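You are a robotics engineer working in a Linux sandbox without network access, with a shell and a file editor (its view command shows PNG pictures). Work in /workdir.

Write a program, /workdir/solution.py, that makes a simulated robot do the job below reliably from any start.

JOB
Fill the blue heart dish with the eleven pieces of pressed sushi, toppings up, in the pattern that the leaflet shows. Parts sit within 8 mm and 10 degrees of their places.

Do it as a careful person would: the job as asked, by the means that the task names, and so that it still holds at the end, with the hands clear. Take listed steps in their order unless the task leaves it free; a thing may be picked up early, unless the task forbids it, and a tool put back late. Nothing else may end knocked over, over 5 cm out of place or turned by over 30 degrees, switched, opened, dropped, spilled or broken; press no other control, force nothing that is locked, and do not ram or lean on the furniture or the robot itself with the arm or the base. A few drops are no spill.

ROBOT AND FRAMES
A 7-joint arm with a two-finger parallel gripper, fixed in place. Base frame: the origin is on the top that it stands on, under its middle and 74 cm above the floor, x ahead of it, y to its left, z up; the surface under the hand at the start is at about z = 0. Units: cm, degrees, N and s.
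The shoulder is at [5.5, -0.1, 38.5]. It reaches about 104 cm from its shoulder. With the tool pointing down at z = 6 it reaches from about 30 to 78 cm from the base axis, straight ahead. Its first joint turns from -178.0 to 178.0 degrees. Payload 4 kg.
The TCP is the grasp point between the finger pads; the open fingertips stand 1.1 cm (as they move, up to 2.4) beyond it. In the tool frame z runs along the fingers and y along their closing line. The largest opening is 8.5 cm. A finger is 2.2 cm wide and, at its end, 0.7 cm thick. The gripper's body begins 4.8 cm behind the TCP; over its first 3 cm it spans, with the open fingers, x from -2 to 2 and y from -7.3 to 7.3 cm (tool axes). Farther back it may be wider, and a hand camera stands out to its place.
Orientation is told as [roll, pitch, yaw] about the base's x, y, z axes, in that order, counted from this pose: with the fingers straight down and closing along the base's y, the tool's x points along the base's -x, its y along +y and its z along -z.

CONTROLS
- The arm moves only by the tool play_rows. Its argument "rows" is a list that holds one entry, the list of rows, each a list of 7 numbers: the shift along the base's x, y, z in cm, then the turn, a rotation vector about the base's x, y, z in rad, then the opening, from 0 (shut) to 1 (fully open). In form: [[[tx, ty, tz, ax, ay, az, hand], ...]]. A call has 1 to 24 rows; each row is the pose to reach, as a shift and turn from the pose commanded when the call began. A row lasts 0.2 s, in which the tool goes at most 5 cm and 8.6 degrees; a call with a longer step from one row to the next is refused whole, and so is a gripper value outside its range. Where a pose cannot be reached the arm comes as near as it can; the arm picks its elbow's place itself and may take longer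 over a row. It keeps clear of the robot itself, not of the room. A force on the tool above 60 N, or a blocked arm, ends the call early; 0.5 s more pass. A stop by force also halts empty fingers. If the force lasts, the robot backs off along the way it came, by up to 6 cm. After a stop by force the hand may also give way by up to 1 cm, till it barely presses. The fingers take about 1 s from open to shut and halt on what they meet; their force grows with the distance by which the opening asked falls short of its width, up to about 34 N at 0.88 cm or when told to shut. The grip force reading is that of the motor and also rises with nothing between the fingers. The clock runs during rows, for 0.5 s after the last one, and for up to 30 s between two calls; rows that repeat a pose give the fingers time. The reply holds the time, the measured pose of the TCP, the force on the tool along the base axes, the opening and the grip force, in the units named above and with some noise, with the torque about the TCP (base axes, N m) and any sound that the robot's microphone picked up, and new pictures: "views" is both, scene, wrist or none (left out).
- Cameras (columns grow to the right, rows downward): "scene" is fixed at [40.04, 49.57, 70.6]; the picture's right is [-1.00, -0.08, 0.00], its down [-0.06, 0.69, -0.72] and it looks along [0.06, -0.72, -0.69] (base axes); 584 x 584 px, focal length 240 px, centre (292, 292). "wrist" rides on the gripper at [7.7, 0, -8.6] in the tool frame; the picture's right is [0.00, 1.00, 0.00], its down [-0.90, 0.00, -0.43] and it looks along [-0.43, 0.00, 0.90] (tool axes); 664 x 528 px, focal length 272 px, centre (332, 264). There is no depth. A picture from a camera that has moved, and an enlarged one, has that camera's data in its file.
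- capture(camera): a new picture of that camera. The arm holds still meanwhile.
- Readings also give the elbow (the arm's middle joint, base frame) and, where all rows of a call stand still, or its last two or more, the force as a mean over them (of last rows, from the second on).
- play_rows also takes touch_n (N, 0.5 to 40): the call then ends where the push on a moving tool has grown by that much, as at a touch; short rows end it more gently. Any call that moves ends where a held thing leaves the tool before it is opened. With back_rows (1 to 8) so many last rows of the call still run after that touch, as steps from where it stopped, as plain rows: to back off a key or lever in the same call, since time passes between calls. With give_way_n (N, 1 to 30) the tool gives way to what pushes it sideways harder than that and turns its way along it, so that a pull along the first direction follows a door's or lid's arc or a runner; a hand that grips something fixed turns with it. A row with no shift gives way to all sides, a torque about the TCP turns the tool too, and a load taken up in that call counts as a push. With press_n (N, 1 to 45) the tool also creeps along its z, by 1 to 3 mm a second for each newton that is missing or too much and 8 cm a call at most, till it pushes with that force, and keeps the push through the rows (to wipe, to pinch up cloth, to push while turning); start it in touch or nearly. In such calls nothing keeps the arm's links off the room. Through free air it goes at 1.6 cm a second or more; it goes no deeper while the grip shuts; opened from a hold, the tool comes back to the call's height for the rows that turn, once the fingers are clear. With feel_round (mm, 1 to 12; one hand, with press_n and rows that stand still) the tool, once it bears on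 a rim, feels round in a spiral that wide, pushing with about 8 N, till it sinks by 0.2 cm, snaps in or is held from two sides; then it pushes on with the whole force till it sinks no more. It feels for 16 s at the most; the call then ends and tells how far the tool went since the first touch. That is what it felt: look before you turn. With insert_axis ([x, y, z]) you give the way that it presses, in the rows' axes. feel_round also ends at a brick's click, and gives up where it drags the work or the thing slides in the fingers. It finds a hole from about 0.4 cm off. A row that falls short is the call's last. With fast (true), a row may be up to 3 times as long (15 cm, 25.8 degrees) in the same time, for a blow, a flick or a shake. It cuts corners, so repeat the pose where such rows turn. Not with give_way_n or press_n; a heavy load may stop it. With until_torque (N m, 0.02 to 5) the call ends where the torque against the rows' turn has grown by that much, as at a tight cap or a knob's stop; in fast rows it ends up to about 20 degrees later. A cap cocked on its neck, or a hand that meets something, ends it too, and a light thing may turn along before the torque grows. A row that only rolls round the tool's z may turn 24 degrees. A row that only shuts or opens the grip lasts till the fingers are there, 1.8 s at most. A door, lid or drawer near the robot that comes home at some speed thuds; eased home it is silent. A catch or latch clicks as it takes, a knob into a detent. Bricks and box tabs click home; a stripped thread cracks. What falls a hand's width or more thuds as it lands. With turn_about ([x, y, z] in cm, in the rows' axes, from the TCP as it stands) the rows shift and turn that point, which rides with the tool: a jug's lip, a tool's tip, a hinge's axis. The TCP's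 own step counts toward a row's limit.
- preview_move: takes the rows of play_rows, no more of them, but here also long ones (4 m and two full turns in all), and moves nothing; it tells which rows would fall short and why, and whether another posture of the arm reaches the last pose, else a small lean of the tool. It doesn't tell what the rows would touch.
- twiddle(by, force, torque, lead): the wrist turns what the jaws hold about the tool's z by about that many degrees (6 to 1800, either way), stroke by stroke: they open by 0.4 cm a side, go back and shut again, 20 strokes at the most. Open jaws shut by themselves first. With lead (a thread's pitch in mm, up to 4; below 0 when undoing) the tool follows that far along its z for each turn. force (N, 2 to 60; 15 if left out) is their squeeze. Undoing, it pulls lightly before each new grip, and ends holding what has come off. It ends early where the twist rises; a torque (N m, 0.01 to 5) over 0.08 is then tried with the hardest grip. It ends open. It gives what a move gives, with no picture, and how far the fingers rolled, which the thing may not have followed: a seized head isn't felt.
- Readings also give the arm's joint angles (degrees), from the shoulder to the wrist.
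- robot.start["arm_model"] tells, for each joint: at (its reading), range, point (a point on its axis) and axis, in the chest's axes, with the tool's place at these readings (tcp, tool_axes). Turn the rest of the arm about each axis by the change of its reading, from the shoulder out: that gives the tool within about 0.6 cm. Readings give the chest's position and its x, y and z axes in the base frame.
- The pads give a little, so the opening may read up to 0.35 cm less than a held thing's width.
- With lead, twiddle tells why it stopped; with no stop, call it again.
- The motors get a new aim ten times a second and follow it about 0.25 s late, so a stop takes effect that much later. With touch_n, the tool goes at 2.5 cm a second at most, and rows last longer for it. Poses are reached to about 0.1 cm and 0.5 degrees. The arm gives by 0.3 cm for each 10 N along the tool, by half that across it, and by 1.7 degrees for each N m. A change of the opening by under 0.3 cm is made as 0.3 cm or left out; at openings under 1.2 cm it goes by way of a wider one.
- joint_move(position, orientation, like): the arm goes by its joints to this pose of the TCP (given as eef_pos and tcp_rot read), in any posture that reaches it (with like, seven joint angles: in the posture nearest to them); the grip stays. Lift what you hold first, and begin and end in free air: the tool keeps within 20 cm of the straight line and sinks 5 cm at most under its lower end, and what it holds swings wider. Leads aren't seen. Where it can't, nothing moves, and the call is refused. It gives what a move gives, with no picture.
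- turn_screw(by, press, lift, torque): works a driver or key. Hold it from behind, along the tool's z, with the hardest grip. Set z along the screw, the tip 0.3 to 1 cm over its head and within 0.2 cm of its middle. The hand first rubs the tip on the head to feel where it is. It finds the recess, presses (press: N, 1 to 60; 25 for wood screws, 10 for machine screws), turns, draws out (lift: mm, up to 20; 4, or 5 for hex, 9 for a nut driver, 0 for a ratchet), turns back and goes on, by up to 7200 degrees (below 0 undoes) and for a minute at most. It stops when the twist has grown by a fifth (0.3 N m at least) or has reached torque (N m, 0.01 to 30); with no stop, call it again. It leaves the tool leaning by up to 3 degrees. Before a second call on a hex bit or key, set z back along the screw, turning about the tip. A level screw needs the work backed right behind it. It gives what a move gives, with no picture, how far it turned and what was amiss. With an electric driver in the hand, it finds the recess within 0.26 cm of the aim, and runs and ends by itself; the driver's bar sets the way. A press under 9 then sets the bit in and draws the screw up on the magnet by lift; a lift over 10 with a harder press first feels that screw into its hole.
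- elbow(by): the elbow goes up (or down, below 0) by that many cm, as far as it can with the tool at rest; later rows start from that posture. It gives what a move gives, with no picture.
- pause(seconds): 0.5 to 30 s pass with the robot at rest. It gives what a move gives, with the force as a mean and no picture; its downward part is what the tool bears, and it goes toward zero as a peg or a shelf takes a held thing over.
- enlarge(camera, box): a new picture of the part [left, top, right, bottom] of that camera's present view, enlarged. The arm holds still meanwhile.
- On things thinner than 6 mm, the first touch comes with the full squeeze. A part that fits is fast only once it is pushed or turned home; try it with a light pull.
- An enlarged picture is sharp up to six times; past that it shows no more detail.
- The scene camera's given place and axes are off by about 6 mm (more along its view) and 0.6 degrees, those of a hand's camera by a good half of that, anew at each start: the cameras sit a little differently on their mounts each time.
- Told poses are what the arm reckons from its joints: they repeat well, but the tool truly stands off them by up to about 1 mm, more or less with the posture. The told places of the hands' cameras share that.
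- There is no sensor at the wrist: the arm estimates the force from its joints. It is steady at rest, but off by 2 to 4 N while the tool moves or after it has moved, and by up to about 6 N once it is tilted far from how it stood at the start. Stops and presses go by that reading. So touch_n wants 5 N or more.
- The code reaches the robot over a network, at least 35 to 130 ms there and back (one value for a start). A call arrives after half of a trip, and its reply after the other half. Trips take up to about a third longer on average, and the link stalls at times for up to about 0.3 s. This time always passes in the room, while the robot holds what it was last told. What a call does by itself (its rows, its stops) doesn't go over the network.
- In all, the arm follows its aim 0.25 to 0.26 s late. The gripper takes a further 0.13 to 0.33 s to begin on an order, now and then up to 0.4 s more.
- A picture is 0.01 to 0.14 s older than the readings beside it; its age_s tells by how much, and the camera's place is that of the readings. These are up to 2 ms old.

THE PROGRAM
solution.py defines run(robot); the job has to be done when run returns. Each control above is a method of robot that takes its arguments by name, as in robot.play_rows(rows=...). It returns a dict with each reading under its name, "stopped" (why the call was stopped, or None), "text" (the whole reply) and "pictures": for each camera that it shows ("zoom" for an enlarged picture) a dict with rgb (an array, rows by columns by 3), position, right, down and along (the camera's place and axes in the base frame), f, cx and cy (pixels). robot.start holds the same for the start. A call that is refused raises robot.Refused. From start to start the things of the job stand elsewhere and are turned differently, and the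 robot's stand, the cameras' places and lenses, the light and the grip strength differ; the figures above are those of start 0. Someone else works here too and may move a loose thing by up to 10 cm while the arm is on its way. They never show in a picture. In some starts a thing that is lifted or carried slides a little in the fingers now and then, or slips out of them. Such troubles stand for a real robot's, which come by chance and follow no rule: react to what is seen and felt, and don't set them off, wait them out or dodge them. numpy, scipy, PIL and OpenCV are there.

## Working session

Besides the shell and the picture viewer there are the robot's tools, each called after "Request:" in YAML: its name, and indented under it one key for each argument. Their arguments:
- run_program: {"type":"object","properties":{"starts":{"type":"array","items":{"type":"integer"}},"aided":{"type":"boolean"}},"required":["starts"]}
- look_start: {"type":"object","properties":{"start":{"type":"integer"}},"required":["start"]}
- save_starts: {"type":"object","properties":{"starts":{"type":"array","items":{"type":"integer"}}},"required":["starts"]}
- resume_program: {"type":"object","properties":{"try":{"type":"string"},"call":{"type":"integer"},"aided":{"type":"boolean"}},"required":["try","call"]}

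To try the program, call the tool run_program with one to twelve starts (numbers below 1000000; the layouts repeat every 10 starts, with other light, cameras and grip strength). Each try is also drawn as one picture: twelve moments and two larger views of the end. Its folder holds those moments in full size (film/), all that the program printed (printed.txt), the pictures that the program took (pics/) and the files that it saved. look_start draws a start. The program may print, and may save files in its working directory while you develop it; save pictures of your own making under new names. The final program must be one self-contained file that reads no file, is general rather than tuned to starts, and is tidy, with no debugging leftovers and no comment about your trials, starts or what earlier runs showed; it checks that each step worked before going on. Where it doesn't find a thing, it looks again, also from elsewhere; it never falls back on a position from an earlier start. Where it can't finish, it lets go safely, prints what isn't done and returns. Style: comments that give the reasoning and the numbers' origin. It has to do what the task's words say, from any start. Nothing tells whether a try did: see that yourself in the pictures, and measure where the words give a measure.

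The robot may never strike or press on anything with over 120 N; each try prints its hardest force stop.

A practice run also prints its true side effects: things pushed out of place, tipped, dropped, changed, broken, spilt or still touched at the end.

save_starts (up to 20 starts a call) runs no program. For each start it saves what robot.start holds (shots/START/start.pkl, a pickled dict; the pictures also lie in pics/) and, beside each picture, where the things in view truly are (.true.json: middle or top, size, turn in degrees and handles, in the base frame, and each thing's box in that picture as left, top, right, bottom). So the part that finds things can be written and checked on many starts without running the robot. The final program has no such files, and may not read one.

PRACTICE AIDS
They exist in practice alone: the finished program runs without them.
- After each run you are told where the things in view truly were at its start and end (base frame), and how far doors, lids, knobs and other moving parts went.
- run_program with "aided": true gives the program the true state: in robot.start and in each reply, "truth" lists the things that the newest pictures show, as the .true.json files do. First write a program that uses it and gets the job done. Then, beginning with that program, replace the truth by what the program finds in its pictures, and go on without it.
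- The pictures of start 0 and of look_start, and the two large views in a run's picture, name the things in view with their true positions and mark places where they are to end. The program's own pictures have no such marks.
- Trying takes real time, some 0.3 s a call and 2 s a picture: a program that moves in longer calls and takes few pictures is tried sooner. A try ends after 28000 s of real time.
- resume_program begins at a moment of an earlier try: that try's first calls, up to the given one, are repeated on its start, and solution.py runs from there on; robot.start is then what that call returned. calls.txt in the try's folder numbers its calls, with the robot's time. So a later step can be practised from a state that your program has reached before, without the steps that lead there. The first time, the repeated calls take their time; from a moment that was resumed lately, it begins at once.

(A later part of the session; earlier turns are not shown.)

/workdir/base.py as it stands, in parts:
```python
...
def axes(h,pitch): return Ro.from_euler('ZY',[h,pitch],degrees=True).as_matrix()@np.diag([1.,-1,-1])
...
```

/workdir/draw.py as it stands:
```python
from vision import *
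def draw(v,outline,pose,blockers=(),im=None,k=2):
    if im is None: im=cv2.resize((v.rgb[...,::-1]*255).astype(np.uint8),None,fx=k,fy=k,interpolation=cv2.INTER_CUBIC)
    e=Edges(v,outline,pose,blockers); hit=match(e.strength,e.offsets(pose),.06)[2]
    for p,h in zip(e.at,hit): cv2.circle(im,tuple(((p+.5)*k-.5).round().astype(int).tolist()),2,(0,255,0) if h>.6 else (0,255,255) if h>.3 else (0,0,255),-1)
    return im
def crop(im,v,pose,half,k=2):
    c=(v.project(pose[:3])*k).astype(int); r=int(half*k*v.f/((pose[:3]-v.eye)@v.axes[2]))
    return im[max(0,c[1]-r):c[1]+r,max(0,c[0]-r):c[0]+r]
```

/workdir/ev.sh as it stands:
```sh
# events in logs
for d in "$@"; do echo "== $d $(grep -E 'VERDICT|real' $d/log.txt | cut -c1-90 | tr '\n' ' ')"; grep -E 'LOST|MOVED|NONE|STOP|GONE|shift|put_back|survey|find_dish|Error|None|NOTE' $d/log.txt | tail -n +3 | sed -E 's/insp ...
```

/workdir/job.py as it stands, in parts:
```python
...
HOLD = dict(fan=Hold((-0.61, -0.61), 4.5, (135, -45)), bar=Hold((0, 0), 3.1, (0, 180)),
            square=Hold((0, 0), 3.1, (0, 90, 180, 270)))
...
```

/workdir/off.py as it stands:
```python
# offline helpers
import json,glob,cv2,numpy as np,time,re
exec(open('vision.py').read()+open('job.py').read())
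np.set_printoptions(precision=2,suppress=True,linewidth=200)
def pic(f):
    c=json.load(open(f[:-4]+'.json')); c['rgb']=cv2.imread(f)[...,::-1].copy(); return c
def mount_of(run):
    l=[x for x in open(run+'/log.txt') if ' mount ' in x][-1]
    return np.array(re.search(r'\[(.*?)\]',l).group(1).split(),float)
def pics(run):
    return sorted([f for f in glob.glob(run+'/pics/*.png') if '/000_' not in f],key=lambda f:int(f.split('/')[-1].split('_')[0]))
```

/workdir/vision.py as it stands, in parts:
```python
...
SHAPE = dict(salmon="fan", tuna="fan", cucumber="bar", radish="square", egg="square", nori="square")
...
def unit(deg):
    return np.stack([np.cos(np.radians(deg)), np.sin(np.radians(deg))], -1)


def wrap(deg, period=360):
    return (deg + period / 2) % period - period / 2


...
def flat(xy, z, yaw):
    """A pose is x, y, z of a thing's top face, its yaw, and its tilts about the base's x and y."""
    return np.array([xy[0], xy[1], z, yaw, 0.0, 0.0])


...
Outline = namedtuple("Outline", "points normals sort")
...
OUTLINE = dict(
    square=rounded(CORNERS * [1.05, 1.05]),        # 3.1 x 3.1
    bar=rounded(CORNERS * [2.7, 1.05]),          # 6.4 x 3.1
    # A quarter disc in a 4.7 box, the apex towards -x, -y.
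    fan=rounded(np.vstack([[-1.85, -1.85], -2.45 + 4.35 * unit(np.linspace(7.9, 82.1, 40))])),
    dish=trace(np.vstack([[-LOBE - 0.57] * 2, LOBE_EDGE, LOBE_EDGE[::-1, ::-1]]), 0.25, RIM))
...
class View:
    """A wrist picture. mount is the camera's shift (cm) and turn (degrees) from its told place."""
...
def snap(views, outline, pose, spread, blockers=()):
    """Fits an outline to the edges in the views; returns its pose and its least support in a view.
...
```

Request:
run_program:
  starts: [110,111,113,115,116,117,118,119]
  aided: true

```text
start 110: the program ran to its end; ended at 381 s after 297 calls; force stops 0; side effects: none; picture: runs/025_start110/film.png
truly, at the start (base frame, cm): heart dish middle [31.1, -9.9, 1.1], turned -120.0 degrees; salmon sushi fan middle [51.5, -3.1, 1.6], turned -125.0 degrees; salmon sushi fan middle [7.8, -23.4, 1.6], turned -58.0 degrees; tuna sushi fan middle [10.5, -42.2, 1.6], turned -138.0 degrees; tuna sushi fan middle [47.8, 15.4, 1.6], turned -40.0 degrees; cucumber sushi bar middle [46.0, 3.5, 1.6], turned -131.0 degrees; cucumber sushi bar middle [1.1, -31.6, 1.6], turned -52.0 degrees; radish sushi square middle [58.8, 4.5, 1.6], turned -127.0 degrees; radish sushi square middle [18.2, -35.2, 1.6], turned -144.0 degrees; egg sushi square middle [40.1, 8.4, 1.6], turned -145.0 degrees; egg sushi square middle [12.5, -29.7, 1.6], turned -126.0 degrees; nori sushi square middle [53.5, 10.2, 1.6], turned -132.0 degrees; sushi heart leaflet middle [47.1, -32.4, 13.3], turned -136.0 degrees; brown sushi tray middle [9.0, -32.6, 0.7], turned -138.0 degrees
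truly, at the end (base frame, cm): heart dish middle [31.1, -9.9, 1.1], turned -120.0 degrees; salmon sushi fan middle [30.1, -17.5, 2.0], turned -165.0 degrees; salmon sushi fan middle [37.0, -5.1, 2.0], turned 16.0 degrees; tuna sushi fan middle [38.3, -9.9, 2.0], turned -74.0 degrees; tuna sushi fan middle [35.0, -16.0, 2.0], turned -72.0 degrees; cucumber sushi bar middle [31.3, -5.8, 2.0], turned -166.0 degrees; cucumber sushi bar middle [27.8, -12.2, 2.0], turned -75.0 degrees; radish sushi square middle [45.3, -0.8, 1.6], turned -105.0 degrees; radish sushi square middle [18.7, -34.5, 1.6], turned -141.0 degrees; egg sushi square middle [35.5, -0.8, 2.0], turned -141.0 degrees; egg sushi square middle [16.6, -25.8, 2.1], turned -128.0 degrees; nori sushi square middle [39.5, -2.0, 1.8], turned -149.0 degrees; sushi heart leaflet middle [47.1, -32.4, 13.3], turned -136.0 degrees; steel sushi tray middle [49.4, 6.4, 0.7], turned -135.0 degrees
Not in place: radish, nori, egg, egg, radish

start 111: the program ran to its end; ended at 366 s after 254 calls; force stops 0; side effects: none; picture: runs/025_start111/film.png
truly, at the start (base frame, cm): heart dish middle [34.6, 1.5, 1.1], turned -138.0 degrees; salmon sushi fan middle [57.3, 5.2, 1.6], turned -126.0 degrees; salmon sushi fan middle [13.6, -16.1, 1.6], turned -49.0 degrees; tuna sushi fan middle [19.0, -34.3, 1.6], turned -129.0 degrees; tuna sushi fan middle [53.8, 23.8, 1.6], turned -41.0 degrees; cucumber sushi bar middle [51.9, 11.9, 1.6], turned -132.0 degrees; cucumber sushi bar middle [8.1, -25.2, 1.6], turned -43.0 degrees; radish sushi square middle [64.6, 12.7, 1.6], turned -128.0 degrees; radish sushi square middle [25.6, -26.3, 1.6], turned -135.0 degrees; egg sushi square middle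 [46.0, 16.9, 1.6], turned -146.0 degrees; egg sushi square middle [19.2, -21.7, 1.6], turned -117.0 degrees; nori sushi square middle [59.4, 18.5, 1.6], turned -133.0 degrees; sushi heart leaflet middle [57.8, -20.6, 13.3], turned -135.0 degrees; steel sushi tray middle [55.3, 14.8, 0.7], turned -136.0 degrees; napkin middle [68.4, 31.4, 2.3], its own corners [[67.9, 29.7, 0.1], [76.0, 26.1, 0.2], [65.5, 36.9, 5.3], [64.8, 41.2, 0.1]], 15% lying open
truly, at the end (base frame, cm): heart dish middle [34.6, 1.5, 1.1], turned -138.0 degrees; salmon sushi fan middle [53.3, 4.3, 1.6], turned -141.0 degrees; salmon sushi fan middle [16.3, -14.9, 1.6], turned -47.0 degrees; tuna sushi fan middle [34.7, -11.1, 1.2], turned -99.0 degrees; tuna sushi fan middle [53.8, 23.6, 1.6], turned -41.0 degrees; cucumber sushi bar middle [51.9, 11.7, 1.6], turned -132.0 degrees; cucumber sushi bar middle [26.1, -13.2, 1.5], turned -27.0 degrees; radish sushi square middle [41.6, 9.7, 1.6], turned -173.0 degrees; radish sushi square middle [36.3, -5.1, 2.4], turned 55.0 degrees; egg sushi square middle [44.1, 13.7, 1.6], turned -151.0 degrees; egg sushi square middle [35.6, -0.5, 2.0], turned -97.0 degrees; nori sushi square middle [41.6, 4.0, 2.4], turned 137.0 degrees; sushi heart leaflet middle [57.8, -20.6, 13.3], turned -135.0 degrees; steel sushi tray middle [55.3, 14.8, 0.7], turned -136.0 degrees; brown sushi tray middle [16.1, -25.0, 0.7], turned -129.0 degrees
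Not in place: salmon, salmon, tuna, tuna, cucumber, cucumber, radish, nori, egg, egg, radish

start 113: the program ran to its end; ended at 325 s after 239 calls; force stops 0; side effects: none; picture: runs/025_start113/film.png
truly, at the start (base frame, cm): heart dish middle [34.4, -5.0, 1.1], turned -141.0 degrees; salmon sushi fan middle [55.7, 4.6, 1.6], turned -130.0 degrees; salmon sushi fan middle [14.3, -16.1, 1.6], turned -54.0 degrees; tuna sushi fan middle [18.2, -34.7, 1.6], turned -134.0 degrees; tuna sushi fan middle [53.7, 23.3, 1.6], turned -45.0 degrees; cucumber sushi bar middle [50.8, 11.6, 1.6], turned -136.0 degrees; cucumber sushi bar middle [8.1, -24.7, 1.6], turned -48.0 degrees; radish sushi square middle [63.6, 11.5, 1.6], turned -132.0 degrees; radish sushi square middle [25.4, -27.2, 1.6], turned -140.0 degrees; egg sushi square middle [45.4, 17.1, 1.6], turned -150.0 degrees; egg sushi square middle [19.4, -22.1, 1.6], turned -122.0 degrees; nori sushi square middle [58.8, 17.7, 1.6], turned -137.0 degrees; steel sushi tray middle [54.5, 14.3, 0.7], turned -140.0 degrees; napkin middle [68.4, 31.4, 2.3], its own corners [[67.9, 29.7, 0.1], [76.0, 26.1, 0.2], [65.5, 36.9, 5.3], [64.8, 41.2, 0.1]], 15% lying open; sushi heart leaflet middle [58.6, -20.3, 13.3], turned -136.0 degrees
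truly, at the end (base frame, cm): heart dish middle [34.4, -5.0, 1.1], turned -141.0 degrees; salmon sushi fan middle [30.7, -11.8, 2.0], turned 176.0 degrees; salmon sushi fan middle [41.7, -2.8, 2.0], turned -6.0 degrees; tuna sushi fan middle [41.2, -7.8, 2.0], turned -96.0 degrees; tuna sushi fan middle [35.8, -12.1, 2.0], turned -92.0 degrees; cucumber sushi bar middle [30.5, -5.9, 2.0], turned 82.0 degrees; cucumber sushi bar middle [36.1, -1.4, 2.0], turned -6.0 degrees; radish sushi square middle [36.1, 3.3, 1.6], turned 179.0 degrees; radish sushi square middle [25.9, -26.9, 1.6], turned -139.0 degrees; egg sushi square middle [44.2, 14.6, 1.6], turned -155.0 degrees; egg sushi square middle [25.7, -15.7, 1.2], turned -114.0 degrees; nori sushi square middle [40.5, 3.7, 1.6], turned 179.0 degrees; brown sushi tray middle [16.1, -25.2, 0.7], turned -134.0 degrees
Stopped: row 7 steps farther than a row can; nothing moved
Not in place: radish, nori, egg, egg, radish

start 115: the program ran to its end; ended at 368 s after 268 calls; force stops 0; side effects: none; picture: runs/025_start115/film.png
truly, at the start (base frame, cm): heart dish middle [35.1, -8.5, 1.1], turned -131.0 degrees; salmon sushi fan middle [56.3, 4.2, 1.6], turned -128.0 degrees; salmon sushi fan middle [16.2, -15.7, 1.6], turned -56.0 degrees; tuna sushi fan middle [19.6, -34.4, 1.6], turned -136.0 degrees; tuna sushi fan middle [53.6, 22.9, 1.6], turned -43.0 degrees; cucumber sushi bar middle [51.2, 11.1, 1.6], turned -134.0 degrees; cucumber sushi bar middle [9.8, -24.2, 1.6], turned -50.0 degrees; radish sushi square middle [64.0, 11.4, 1.6], turned -130.0 degrees; radish sushi square middle [27.0, -27.1, 1.6], turned -142.0 degrees; egg sushi square middle [45.6, 16.3,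 1.6], turned -148.0 degrees; egg sushi square middle [21.1, -21.9, 1.6], turned -124.0 degrees; nori sushi square middle [59.0, 17.4, 1.6], turned -135.0 degrees; sushi heart leaflet middle [55.1, -22.5, 13.3], turned -135.0 degrees; brown sushi tray middle [17.7, -24.8, 0.7], turned -136.0 degrees
truly, at the end (base frame, cm): heart dish middle [35.1, -8.5, 1.1], turned -131.0 degrees; salmon sushi fan middle [32.7, -15.8, 2.0], turned -176.0 degrees; salmon sushi fan middle [41.8, -5.0, 2.0], turned 5.0 degrees; tuna sushi fan middle [37.5, -15.4, 2.0], turned -86.0 degrees; tuna sushi fan middle [42.2, -9.9, 2.0], turned -85.0 degrees; cucumber sushi bar middle [36.0, -4.6, 2.0], turned -176.0 degrees; cucumber sushi bar middle [31.3, -10.2, 2.0], turned -86.0 degrees; radish sushi square middle [63.9, 11.4, 1.6], turned -133.0 degrees; radish sushi square middle [26.9, -14.4, 1.6], turned -96.0 degrees; egg sushi square middle [37.3, -5.0, 4.3], turned -169.0 degrees; egg sushi square middle [36.7, -8.7, 2.0], turned -85.0 degrees; nori sushi square middle [59.0, 17.5, 1.6], turned -134.0 degrees; sushi heart leaflet middle [55.1, -22.5, 13.3], turned -135.0 degrees; brown sushi tray middle [17.7, -24.8, 0.7], turned -136.0 degrees
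Not in place: radish, nori, egg, egg, radish

start 116: the program ran to its end; ended at 285 s after 228 calls; force stops 0; side effects: none; picture: runs/025_start116/film.png
truly, at the start (base frame, cm): heart dish middle [32.7, -5.2, 1.1], turned -131.0 degrees; salmon sushi fan middle [57.1, 4.4, 1.6], turned -127.0 degrees; salmon sushi fan middle [15.0, -16.1, 1.6], turned -56.0 degrees; tuna sushi fan middle [18.1, -34.8, 1.6], turned -136.0 degrees; tuna sushi fan middle [54.1, 23.0, 1.6], turned -42.0 degrees; cucumber sushi bar middle [51.9, 11.2, 1.6], turned -133.0 degrees; cucumber sushi bar middle [8.4, -24.4, 1.6], turned -50.0 degrees; radish sushi square middle [64.6, 11.7, 1.6], turned -129.0 degrees; radish sushi square middle [25.6, -27.7, 1.6], turned -142.0 degrees; egg sushi square middle [46.1, 16.3, 1.6], turned -147.0 degrees; egg sushi square middle [19.8, -22.3, 1.6], turned -124.0 degrees; nori sushi square middle [59.5, 17.6, 1.6], turned -134.0 degrees; brown sushi tray middle [16.3, -25.2, 0.7], turned -136.0 degrees; sushi heart leaflet middle [56.7, -21.2, 13.3], turned -136.0 degrees
truly, at the end (base frame, cm): heart dish middle [32.7, -5.2, 1.1], turned -131.0 degrees; salmon sushi fan middle [30.2, -12.4, 2.0], turned -176.0 degrees; salmon sushi fan middle [39.5, -1.7, 2.0], turned 3.0 degrees; tuna sushi fan middle [35.2, -12.1, 2.0], turned -86.0 degrees; tuna sushi fan middle [39.8, -6.7, 2.0], turned -86.0 degrees; cucumber sushi bar middle [33.7, -1.3, 2.0], turned -177.0 degrees; cucumber sushi bar middle [29.0, -6.7, 2.0], turned -87.0 degrees; radish sushi square middle [33.1, 2.2, 1.6], turned -177.0 degrees; radish sushi square middle [31.4, -16.8, 1.2], turned -108.0 degrees; egg sushi square middle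 [41.2, 7.4, 1.2], turned -164.0 degrees; egg sushi square middle [32.3, -8.1, 2.0], turned -89.0 degrees; nori sushi square middle [36.1, -1.9, 4.3], turned -169.0 degrees; brown sushi tray middle [16.3, -25.2, 0.7], turned -136.0 degrees
Stopped: row 7 steps farther than a row can; nothing moved
Not in place: radish, nori, egg, egg, radish

start 117: the program ran to its end; ended at 442 s after 327 calls; force stops 0; side effects: none; picture: runs/025_start117/film.png
truly, at the start (base frame, cm): heart dish middle [35.9, -4.5, 1.1], turned -135.0 degrees; salmon sushi fan middle [56.0, 5.1, 1.6], turned -131.0 degrees; salmon sushi fan middle [13.0, -16.6, 1.6], turned -48.0 degrees; tuna sushi fan middle [18.8, -34.7, 1.6], turned -128.0 degrees; tuna sushi fan middle [54.2, 23.9, 1.6], turned -46.0 degrees; cucumber sushi bar middle [51.2, 12.2, 1.6], turned -137.0 degrees; cucumber sushi bar middle [7.8, -25.9, 1.6], turned -42.0 degrees; radish sushi square middle [64.0, 11.9, 1.6], turned -133.0 degrees; radish sushi square middle [25.2, -26.6, 1.6], turned -134.0 degrees; egg sushi square middle [45.8, 17.7, 1.6], turned -151.0 degrees; egg sushi square middle [18.7, -22.1, 1.6], turned -116.0 degrees; nori sushi square middle [59.2, 18.1, 1.6], turned -138.0 degrees; steel sushi tray middle [54.9, 14.8, 0.7], turned -141.0 degrees; napkin middle [68.4, 31.4, 2.3], its own corners [[67.9, 29.7, 0.1], [76.0, 26.1, 0.2], [65.6, 36.9, 5.3], [64.8, 41.1, 0.1]], 15% lying open; sushi heart leaflet middle [55.5, -23.1, 13.3], turned -134.0 degrees
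truly, at the end (base frame, cm): heart dish middle [35.9, -4.5, 1.1], turned -135.0 degrees; salmon sushi fan middle [55.9, 7.7, 1.6], turned -115.0 degrees; salmon sushi fan middle [13.3, -16.7, 1.6], turned -48.0 degrees; tuna sushi fan middle [18.8, -34.7, 1.6], turned -128.0 degrees; tuna sushi fan middle [54.2, 23.9, 1.6], turned -46.0 degrees; cucumber sushi bar middle [51.2, 12.2, 1.6], turned -137.0 degrees; cucumber sushi bar middle [7.8, -25.9, 1.6], turned -42.0 degrees; radish sushi square middle [63.9, 11.9, 1.6], turned -133.0 degrees; radish sushi square middle [25.2, -26.6, 1.6], turned -134.0 degrees; egg sushi square middle [45.8, 17.7, 1.6], turned -151.0 degrees; egg sushi square middle [18.7, -22.1, 1.6], turned -116.0 degrees; nori sushi square middle [59.2, 18.1, 1.6], turned -138.0 degrees; brown sushi tray middle [15.7, -25.5, 0.7], turned -128.0 degrees
Not in place: salmon, salmon, tuna, tuna, cucumber, cucumber, radish, nori, egg, egg, radish

start 118: the program ran to its end; ended at 266 s after 227 calls; force stops 0; side effects: none; picture: runs/025_start118/film.png
truly, at the start (base frame, cm): heart dish middle [35.8, -5.2, 1.1], turned -163.0 degrees; salmon sushi fan middle [55.9, 4.1, 1.6], turned -127.0 degrees; salmon sushi fan middle [15.7, -16.3, 1.6], turned -57.0 degrees; tuna sushi fan middle [18.7, -35.1, 1.6], turned -137.0 degrees; tuna sushi fan middle [52.8, 22.7, 1.6], turned -42.0 degrees; cucumber sushi bar middle [50.6, 10.9, 1.6], turned -133.0 degrees; cucumber sushi bar middle [9.1, -24.7, 1.6], turned -51.0 degrees; radish sushi square middle [63.4, 11.4, 1.6], turned -129.0 degrees; radish sushi square middle [26.3, -28.0, 1.6], turned -143.0 degrees; egg sushi square middle [44.9, 16.0, 1.6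], turned -147.0 degrees; egg sushi square middle [20.5, -22.6, 1.6], turned -125.0 degrees; nori sushi square middle [58.3, 17.3, 1.6], turned -134.0 degrees; sushi heart leaflet middle [59.0, -21.7, 13.3], turned -135.0 degrees; brown sushi tray middle [17.0, -25.5, 0.7], turned -137.0 degrees
truly, at the end (base frame, cm): heart dish middle [35.8, -5.2, 1.1], turned -163.0 degrees; salmon sushi fan middle [55.8, 4.1, 1.6], turned -127.0 degrees; salmon sushi fan middle [15.7, -16.3, 1.6], turned -57.0 degrees; tuna sushi fan middle [34.4, -12.4, 2.0], turned -117.0 degrees; tuna sushi fan middle [41.2, -10.3, 2.0], turned -117.0 degrees; cucumber sushi bar middle [43.7, 3.1, 1.2], turned -180.0 degrees; cucumber sushi bar middle [32.5, -6.9, 2.3], turned 56.0 degrees; radish sushi square middle [59.9, 8.5, 2.0], turned -114.0 degrees; radish sushi square middle [27.2, -17.0, 1.2], turned 52.0 degrees; egg sushi square middle [44.9, 16.0, 1.6], turned -148.0 degrees; egg sushi square middle [28.5, -14.4, 1.6], turned -39.0 degrees; nori sushi square middle [47.4, 6.9, 2.0], turned -179.0 degrees; napkin middle [68.4, 31.4, 2.3], its own corners [[67.9, 29.7, 0.1], [76.0, 26.1, 0.2], [65.6, 36.9, 5.3], [64.8, 41.1, 0.1]], 15% lying open; steel sushi tray middle [54.1, 13.7, 0.7], turned -137.0 degrees
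Stopped: the arm is stopped on its way (None)
Not in place: salmon, salmon, cucumber, cucumber, radish, nori, egg, egg, radish

start 119: the program ran to its end; ended at 330 s after 256 calls; force stops 0; side effects: none; picture: runs/025_start119/film.png
truly, at the start (base frame, cm): heart dish middle [37.2, -5.1, 1.1], turned -130.0 degrees; salmon sushi fan middle [56.3, 4.3, 1.6], turned -130.0 degrees; salmon sushi fan middle [14.8, -15.5, 1.6], turned -56.0 degrees; tuna sushi fan middle [18.0, -34.2, 1.6], turned -136.0 degrees; tuna sushi fan middle [54.2, 23.1, 1.6], turned -45.0 degrees; cucumber sushi bar middle [51.4, 11.3, 1.6], turned -136.0 degrees; cucumber sushi bar middle [8.3, -23.9, 1.6], turned -50.0 degrees; radish sushi square middle [64.2, 11.3, 1.6], turned -132.0 degrees; radish sushi square middle [25.5, -27.1, 1.6], turned -142.0 degrees; egg sushi square middle [45.9, 16.8, 1.6], turned -150.0 degrees; egg sushi square middle [19.7, -21.7, 1.6], turned -124.0 degrees; nori sushi square middle [59.4, 17.4, 1.6], turned -137.0 degrees; sushi heart leaflet middle [55.6, -23.5, 13.3], turned -136.0 degrees; brown sushi tray middle [16.2, -24.6, 0.7], turned -136.0 degrees
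truly, at the end (base frame, cm): heart dish middle [37.2, -5.1, 1.1], turned -130.0 degrees; salmon sushi fan middle [35.0, -12.4, 2.0], turned -175.0 degrees; salmon sushi fan middle [44.0, -1.5, 2.0], turned 5.0 degrees; tuna sushi fan middle [39.9, -11.9, 2.0], turned -84.0 degrees; tuna sushi fan middle [44.4, -6.5, 2.0], turned -85.0 degrees; cucumber sushi bar middle [38.1, -1.1, 2.0], turned -175.0 degrees; cucumber sushi bar middle [33.5, -6.8, 2.0], turned -85.0 degrees; radish sushi square middle [33.1, -1.8, 2.0], turned -175.0 degrees; radish sushi square middle [36.2, -13.3, 4.3], turned -101.0 degrees; egg sushi square middle [45.0, 14.0, 1.6], turned -151.0 degrees; egg sushi square middle [28.8, -12.4, 1.6], turned -87.0 degrees; nori sushi square middle [36.6, -4.6, 2.0], turned -175.0 degrees; brown sushi tray middle [16.2, -24.6, 0.7], turned -136.0 degrees; sushi heart leaflet middle [55.6, -23.5, 13.3], turned -136.0 degrees
Not in place: egg, egg, radish
```

```bash
cd /workdir
for d in runs/025_*; do echo "== $d $(ls $d | tr '\n' ' ')"; grep -h -E "STRAY|giveup" $d/log.txt | grep -v -E " 0 \[0.[04], 2.[37]\]" | cut -c1-100; done; echo; W=150 N=16 bash ev.sh runs/025_start117 runs/025_start118
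```

```text
== runs/025_start110 calls.txt film film.png log.txt pics printed.txt solution.py state.pkl truth.jsonl 
329.7 #265 STRAY egg su [35.5, -0.8, 2.0] -141.0 41 [-0.2, 4.3]
344.0 #275 STRAY egg su [16.6, -25.8, 2.1] -128.0 25 [0.3, 3.9]
359.1 #285 STRAY nori s [39.5, -2.0, 1.8] -149.0 30 [-0.1, 3.7]
== runs/025_start111 calls.txt film film.png log.txt pics printed.txt solution.py state.pkl truth.jsonl 
270.9 #199 STRAY cucumb [26.1, -13.2, 1.5] -27.0 90 [0.0, 3.1]
286.4 #209 STRAY radish [41.6, 9.7, 1.6] -173.0 90 [0.0, 3.1]
306.2 #220 STRAY radish [36.3, -5.1, 2.4] 55.0 90 [0.8, 3.9]
324.2 #231 STRAY egg su [35.6, -0.5, 2.0] -97.0 0 [0.8, 3.1]
344.7 #242 STRAY nori s [41.6, 4.0, 2.4] 137.0 90 [0.8, 3.9]
== runs/025_start113 calls.txt film film.png log.txt pics printed.txt solution.py truth.jsonl 
323.5 #237 STRAY radish [36.1, 3.3, 1.6] 179.0 90 [0.0, 3.1]
== runs/025_start115 calls.txt film film.png log.txt pics printed.txt solution.py state.pkl truth.jsonl 
311.9 #235 STRAY radish [26.9, -14.4, 1.6] -96.0 90 [0.0, 3.1]
326.5 #245 STRAY egg su [37.3, -5.0, 4.3] -169.0 0 [3.1, 5.4]
348.2 #256 STRAY egg su [36.7, -8.7, 2.0] -85.0 0 [0.8, 3.1]
== runs/025_start116 calls.txt film film.png log.txt pics printed.txt solution.py truth.jsonl 
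284.1 #226 STRAY radish [33.1, 2.2, 1.6] -177.0 90 [0.0, 3.1]
== runs/025_start117 calls.txt film film.png log.txt pics printed.txt solution.py state.pkl truth.jsonl 
404.5 #297 giveup the fingers cannot get at a salmon piece
== runs/025_start118 calls.txt film film.png log.txt pics printed.txt solution.py truth.jsonl 
 40.2 #42 giveup the fingers cannot get at a salmon piece
 40.2 #52 giveup the fingers cannot get at a salmon piece
225.1 #200 STRAY cucumb [32.5, -6.9, 2.3] 56.0 90 [0.8, 3.9]
243.8 #211 STRAY radish [59.9, 8.5, 2.0] -114.0 90 [0.4, 3.5]
== runs/025_start119 calls.txt film film.png log.txt pics printed.txt solution.py state.pkl truth.jsonl 
292.8 #234 STRAY radish [36.2, -13.3, 4.3] -101.0 0 [3.1, 5.4]
307.4 #244 STRAY egg su [28.8, -12.4, 1.6] -87.0 90 [0.0, 3.1]

== runs/025_start117 442.4 #327 VERDICT FAIL BAD0(tilt0 z2.7) 203.7/132 BAD1(tilt0 z2.7) 160.3/-115 BAD2(tilt0  442.4 #327 real 792 s 
 74.7 #41 in_hand LOST [-0.01  0.01  0.03 -0.25  0.11] q0.37 
 82.4 #45 put_back 
 98.0 #60 in_hand LOST [-0.05  0.02  0.72  1.09  0.04] q0.38 
105.4 #64 put_back 
121.4 #79 in_hand LOST [ 0.    0.03  0.02 -0.36  0.09] q0.38 
128.8 #83 put_back 
145.4 #98 in_hand LOST [ 0.02  0.04 -0.01 -0.22  0.59] q0.38 
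152.6 #102 put_back 
165.5 #115   STOP stopped in row 1: the held thing left the tool; the commanded pose is  [55.87, 6.95, 3.66] 4.32 0.7
169.2 #118 in_hand LOST [-0.04  0.01  0.53  0.27  0.01] q0.39 
176.7 #122 put_back 
192.6 #137 in_hand LOST [-0.02  0.01  0.54  1.35 -0.03] q0.39 
197.2 #139   STOP stopped in row 4: the held thing left the tool; the commanded pose is  [55.84, 7.14, 3.44] 4.32 1.9
200.9 #142 put_back 
217.4 #157 in_hand LOST [ 0.02  0.03 -0.07 -0.56  0.31] q0.37 
224.8 #161 put_back 
== runs/025_start118 266.2 #227 VERDICT FAIL BAD0(tilt0 z2.7) 156.2/151 BAD1(tilt0 z2.7) 159.9/-99 2.0/1 2.4/1  266.2 #227 real 549 s 
265.5 #226 put_back 
```

```bash
cd /workdir && head -14 runs/025_start117/log.txt | cut -c1-170; echo; head -9 runs/025_start118/log.txt | cut -c1-250; sed -n 30,44p runs/025_start118/calls.txt | tr '\n' ';'; echo; grep -A14 -m1 "close_in 1 " runs/024_start104/log.txt | cut -c1-170; cat >> off.py <<'E'
def recs(run):
    T=[json.loads(l) for l in open(run+'/truth.jsonl')]
    for t,f in zip(T,pics(run)): t['file']=f
    return T
def view(t,m): return View(pic(t['file']),m,t['gap'])
def tpose(t): return flat(t['centre'][:2],t['foot_top_z'][1],t['yaw'])
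E
cat > t7.py <<'E'
from off import *
from draw import *
run='runs/025_start117'; m=mount_of(run); R=recs(run)
ims=[]
for t in [t for t in R if t['tag']=='set_in'][:1]+[t for t in R if t['tag']=='close_in'][1:2]:
    v=view(t,m); p=[tpose(x) for x in t['truth'] if 'salmon' in x['name']][0]
    p,q=snap([v],OUTLINE['fan'],p,[.1,.1,.2,2,0,0]); print(t['n'],p,q)
    ims.append(cv2.resize(draw(v,OUTLINE['fan'],p),None,fx=.7,fy=.7,interpolation=cv2.INTER_AREA))
h=min(i.shape[0] for i in ims); cv2.imwrite('m.png',np.hstack([i[:h] for i in ims]))
E
python3 t7.py
```

```text
  9.0 #6 find_dish [ 35.18  -4.19   2.1  270.  ] 3 [0.97 0.95]
 23.9 #16 mount [-0.36 -0.24  0.38 -0.22 -0.98 -0.14] [ 35.64  -4.04   2.1  269.98   0.     0.  ] 0.036 [0.96 0.91 0.95 0.76 0.89]
 27.6 #18 inspect dish q0.87 [-0.02 -0.02  0.01] q (42) (45) (38) (41) (36) (39) (49) (6) (6) (9) (8)
 55.5 #28 survey {'salmon': [[56.2, 5.1, 2.7], [13.3, -16.6, 2.7]], 'tuna': [[54.2, 23.8, 2.7], [18.7, -34.6, 2.7]], 'cucumber': [[51.4, 12.1, 2.7], [7.8, -25.7, 2.7]], '
 63.5 #31 spot salmon d [-0.01  0.16 -0.05] q0.79 err [ 0.14  0.12 -0.05 -0.26] tilt 0
 65.0 #33 spot salmon d [-0.15  0.02  0.01] q0.90 err [-0.01  0.14 -0.04  0.24] tilt 0
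 65.0 #33 close_in 0 [ 55.99   5.24   2.66 229.24] [  0.  135.    0.    1.6   0. ]
 70.7 #38 grip 4.40 -> 4.44 0.70 N
 70.7 #38 aim 0 [ 0.12 -0.09] gap 0.25
 74.7 #41 in_hand LOST [-0.01  0.01  0.03 -0.25  0.11] q0.37 
 82.4 #45 put_back 
 84.3 #47 inspect dish q0.87 [-0.09  0.1   0.01] q (43) (43) (40) (42) (36) (37) (52) (6) (6) (6) (7)
 87.3 #50 spot salmon d [ 0.03  0.12 -0.05] q0.76 err [ 0.11  0.16 -0.09  0.27] tilt 0
 88.7 #52 spot salmon d [-0.07  0.12  0.06] q0.91 err [ 0.05  0.28 -0.03  0.32] tilt 0

 10.8 #8 find_dish [ 35.42  -4.33   2.1  243.  ] 4 [0.61 0.88 0.95]
 23.8 #18 mount [ 0.15 -0.48 -0.06  0.23  0.16  0.25] [ 35.56  -4.68   2.1  242.1    0.     0.  ] 0.021 [0.82 0.94 0.9  0.9  0.93]
 27.6 #20 inspect dish q0.94 [ 0.01 -0.02 -0.04] q (44) (42) (39) (41) (37) (36) (48) (5) (6) (6) (9)
 40.2 #22 survey {'salmon': [[15.8, -16.3, 2.7], [55.6, 4.0, 2.7]], 'tuna': [[18.8, -34.9, 2.7], [52.8, 22.4, 2.7]], 'cucumber': [[9.2, -24.7, 2.7], [50.5, 10.8, 2.7]], 'radish': [[26.2, -27.9, 2.7], [63.0, 11.4, 2.7]], 'egg': [[20.4, -22.5, 2.7], [4
 40.2 #42 giveup the fingers cannot get at a salmon piece
 40.2 #52 giveup the fingers cannot get at a salmon piece
 51.2 #57 spot tuna d [-0.01 -0.02  0.01] q0.93 err [-0.06 -0.05  0.02 -0.05] tilt 0
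 51.2 #57 close_in 2 [ 18.64 -35.15   2.72 222.95] [  0.33 135.     0.     1.6    0.  ]
 57.0 #62 grip 4.40 -> 4.44 0.53 N
30 44.0 s preview_move;31 44.1 s preview_move;32 44.1 s preview_move;33 44.2 s preview_move;34 44.3 s preview_move;35 44.5 s preview_move;36 44.5 s preview_move;37 44.6 s preview_move;38 44.7 s preview_move;39 44.7 s preview_move;40 44.8 s preview_move;41 44.9 s preview_move;42 45.0 s preview_move;43 45.1 s preview_move;44 45.2 s preview_move;
 76.3 #51 close_in 1 [ 16.72 -14.71   2.89 307.29] [  9.38 -45.    16.     1.47   0.  ]
 82.4 #56 grip 4.40 -> 4.32 2.10 N
 82.4 #56 aim 1 [-0.09  0.12] gap 0.25
 86.7 #59 in_hand LOST [-0.05 -0.01  0.17  1.4  -0.67] q0.53 
 94.5 #63 put_back 
 96.6 #65 inspect dish q0.93 [ 0.   -0.03 -0.02] q 77 (43) (49) (40) (48) (37) (48) (5) (16) (2) (3)
101.6 #70 spot salmon d [-0.07 -0.23  0.1 ] q0.64 err [-0.04 -0.49  0.31 -1.44] tilt 0
101.6 #70 close_in 1 [ 16.66 -14.99   3.01 306.56] [  8.04 -45.    16.     1.6    0.  ]
106.8 #73   STOP stopped in row 1: the held thing left the tool; the commanded pose is  [15.77, -15.25, 3.55] 4.35 0.0
109.8 #76 grip 4.37 -> 4.42 0.80 N
109.8 #76 aim 1 [-0.09  0.12] gap 0.25
114.2 #79 in_hand  [-0.11 -0.05  0.14  0.53 -1.39] q0.68 err [ 0.29 -0.24  0.29 -1.25] tilt 0
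114.2 #79 dish_under_hand  [-0.04  0.01 -0.04] q0.52
117.2 #82 in_hand  [-0.03 -0.03 -0.11  0.99  1.91] q0.76 err [ 0.24 -0.24  0.01 -0.84] tilt 4
121.6 #86 inspect dish q0.94 [0.   0.01 0.03] q 74 77 (53) (46) (48) (46) (49) (8) (16) (17) (3) NEW 1 [-0.14 -0.31  3.56] tool [-0.31 -0.12] err [ 0.07 -0.11 -0.   -1.19
41 [  33.18  -11.49    7.52 -180.26    0.      0.  ] 0.43475029039341573
33 [  55.97    5.23    2.63 -130.72    0.      0.  ] 0.9046853449773555
```

View /workdir/m.png

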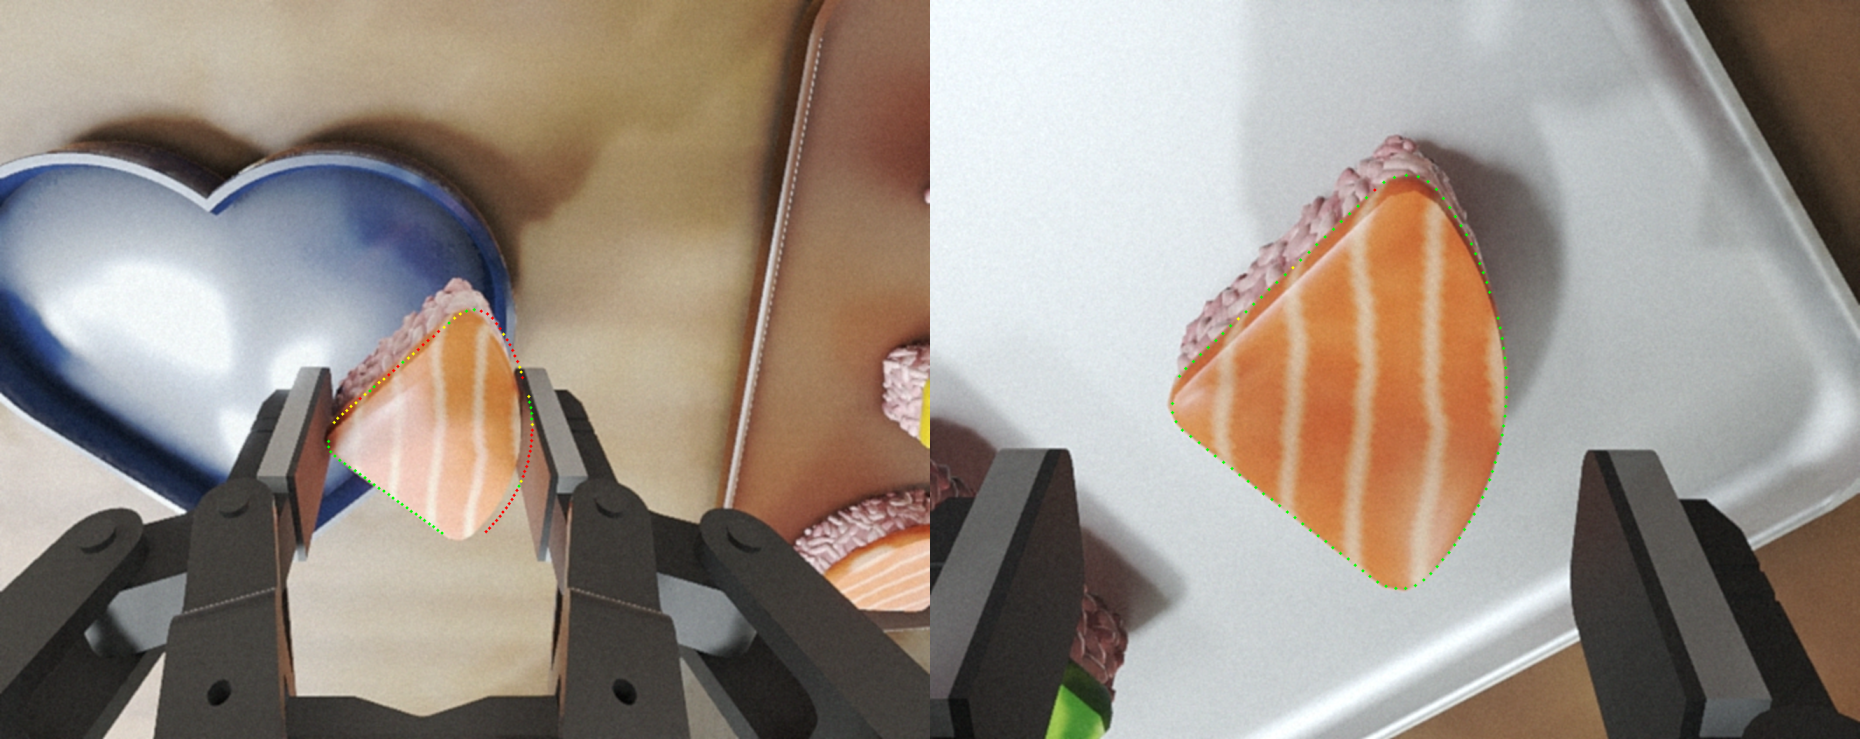

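```bash
cd /workdir && cat > t8.py <<'E'
from off import *
import sys
def narrowed(shape,side,d):
    points,normals,sort=OUTLINE[shape]; line=np.r_[unit(side+90),0]
    return Outline(points-np.outer((points-[*HOLD[shape].at,0])@line,line)*d/HOLD[shape].width,normals,sort)
for run in ['runs/025_start117','runs/024_start104','runs/025_start119','runs/025_start116','runs/020_start9','runs/020_start8','runs/020_start7']:
    m=mount_of(run); R=[t for t in recs(run) if t['tag']=='set_in']; out=[]
    for t in R[:(3 if '117' in run else 22)]:
        v=view(t,m); c=[x for x in t['truth'] if x['name'].split()[0] in SHAPE and x['foot_top_z'][1]>6]
        if not c: continue
        x=c[0]; kind=x['name'].split()[0]; shape=SHAPE[kind]; p=tpose(x)
        h=np.degrees(np.arctan2(v.axes[0,0],-v.axes[0,1])); side=min(HOLD[shape].sides,key=lambda s:abs(wrap(p[3]+s-h,180)))
        Q=[snap([v],narrowed(shape,side,d),p,[.1,.1,.2,2,0,0]) for d in (0,.1,.2,.3,.4,.5)]
        k=np.argmax([q for _,q in Q]); out.append('%s:%d(%d;%d)'%(kind[:3],k,100*Q[k][1],100*Q[1][1]))
    print(run[-8:],' '.join(out))
E
python3 t8.py
```

```text
start117 sal:1(75;75) sal:2(73;51) sal:2(77;75)
start104 sal:1(81;81) sal:3(78;69) sal:1(76;76)
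start119 sal:3(74;64) sal:2(72;69) tun:1(89;89) tun:1(84;84) cuc:1(83;83) cuc:0(79;72) rad:1(78;78) nor:1(89;89)
start116 sal:2(79;77) sal:1(74;74) tun:2(89;87) tun:2(84;83) cuc:1(80;80) cuc:0(85;85)
0_start9 sal:1(76;76) sal:1(76;76) tun:1(87;87) tun:1(86;86) cuc:1(86;86) cuc:1(85;85) rad:1(81;81) nor:1(85;85) egg:1(88;88) egg:1(91;91) rad:1(86;86)
0_start8 sal:2(81;78) sal:1(79;79) tun:1(85;85) tun:2(83;82) cuc:1(91;91) cuc:0(87;84) rad:1(83;83) nor:1(90;90) egg:1(90;90) egg:1(91;91) rad:1(86;86)
0_start7 sal:1(72;72) sal:1(73;73) tun:1(85;85) tun:1(81;81) cuc:1(84;84) cuc:1(82;82) rad:1(81;81) nor:0(85;83) egg:1(85;85) egg:1(87;87) rad:1(83;83)
```

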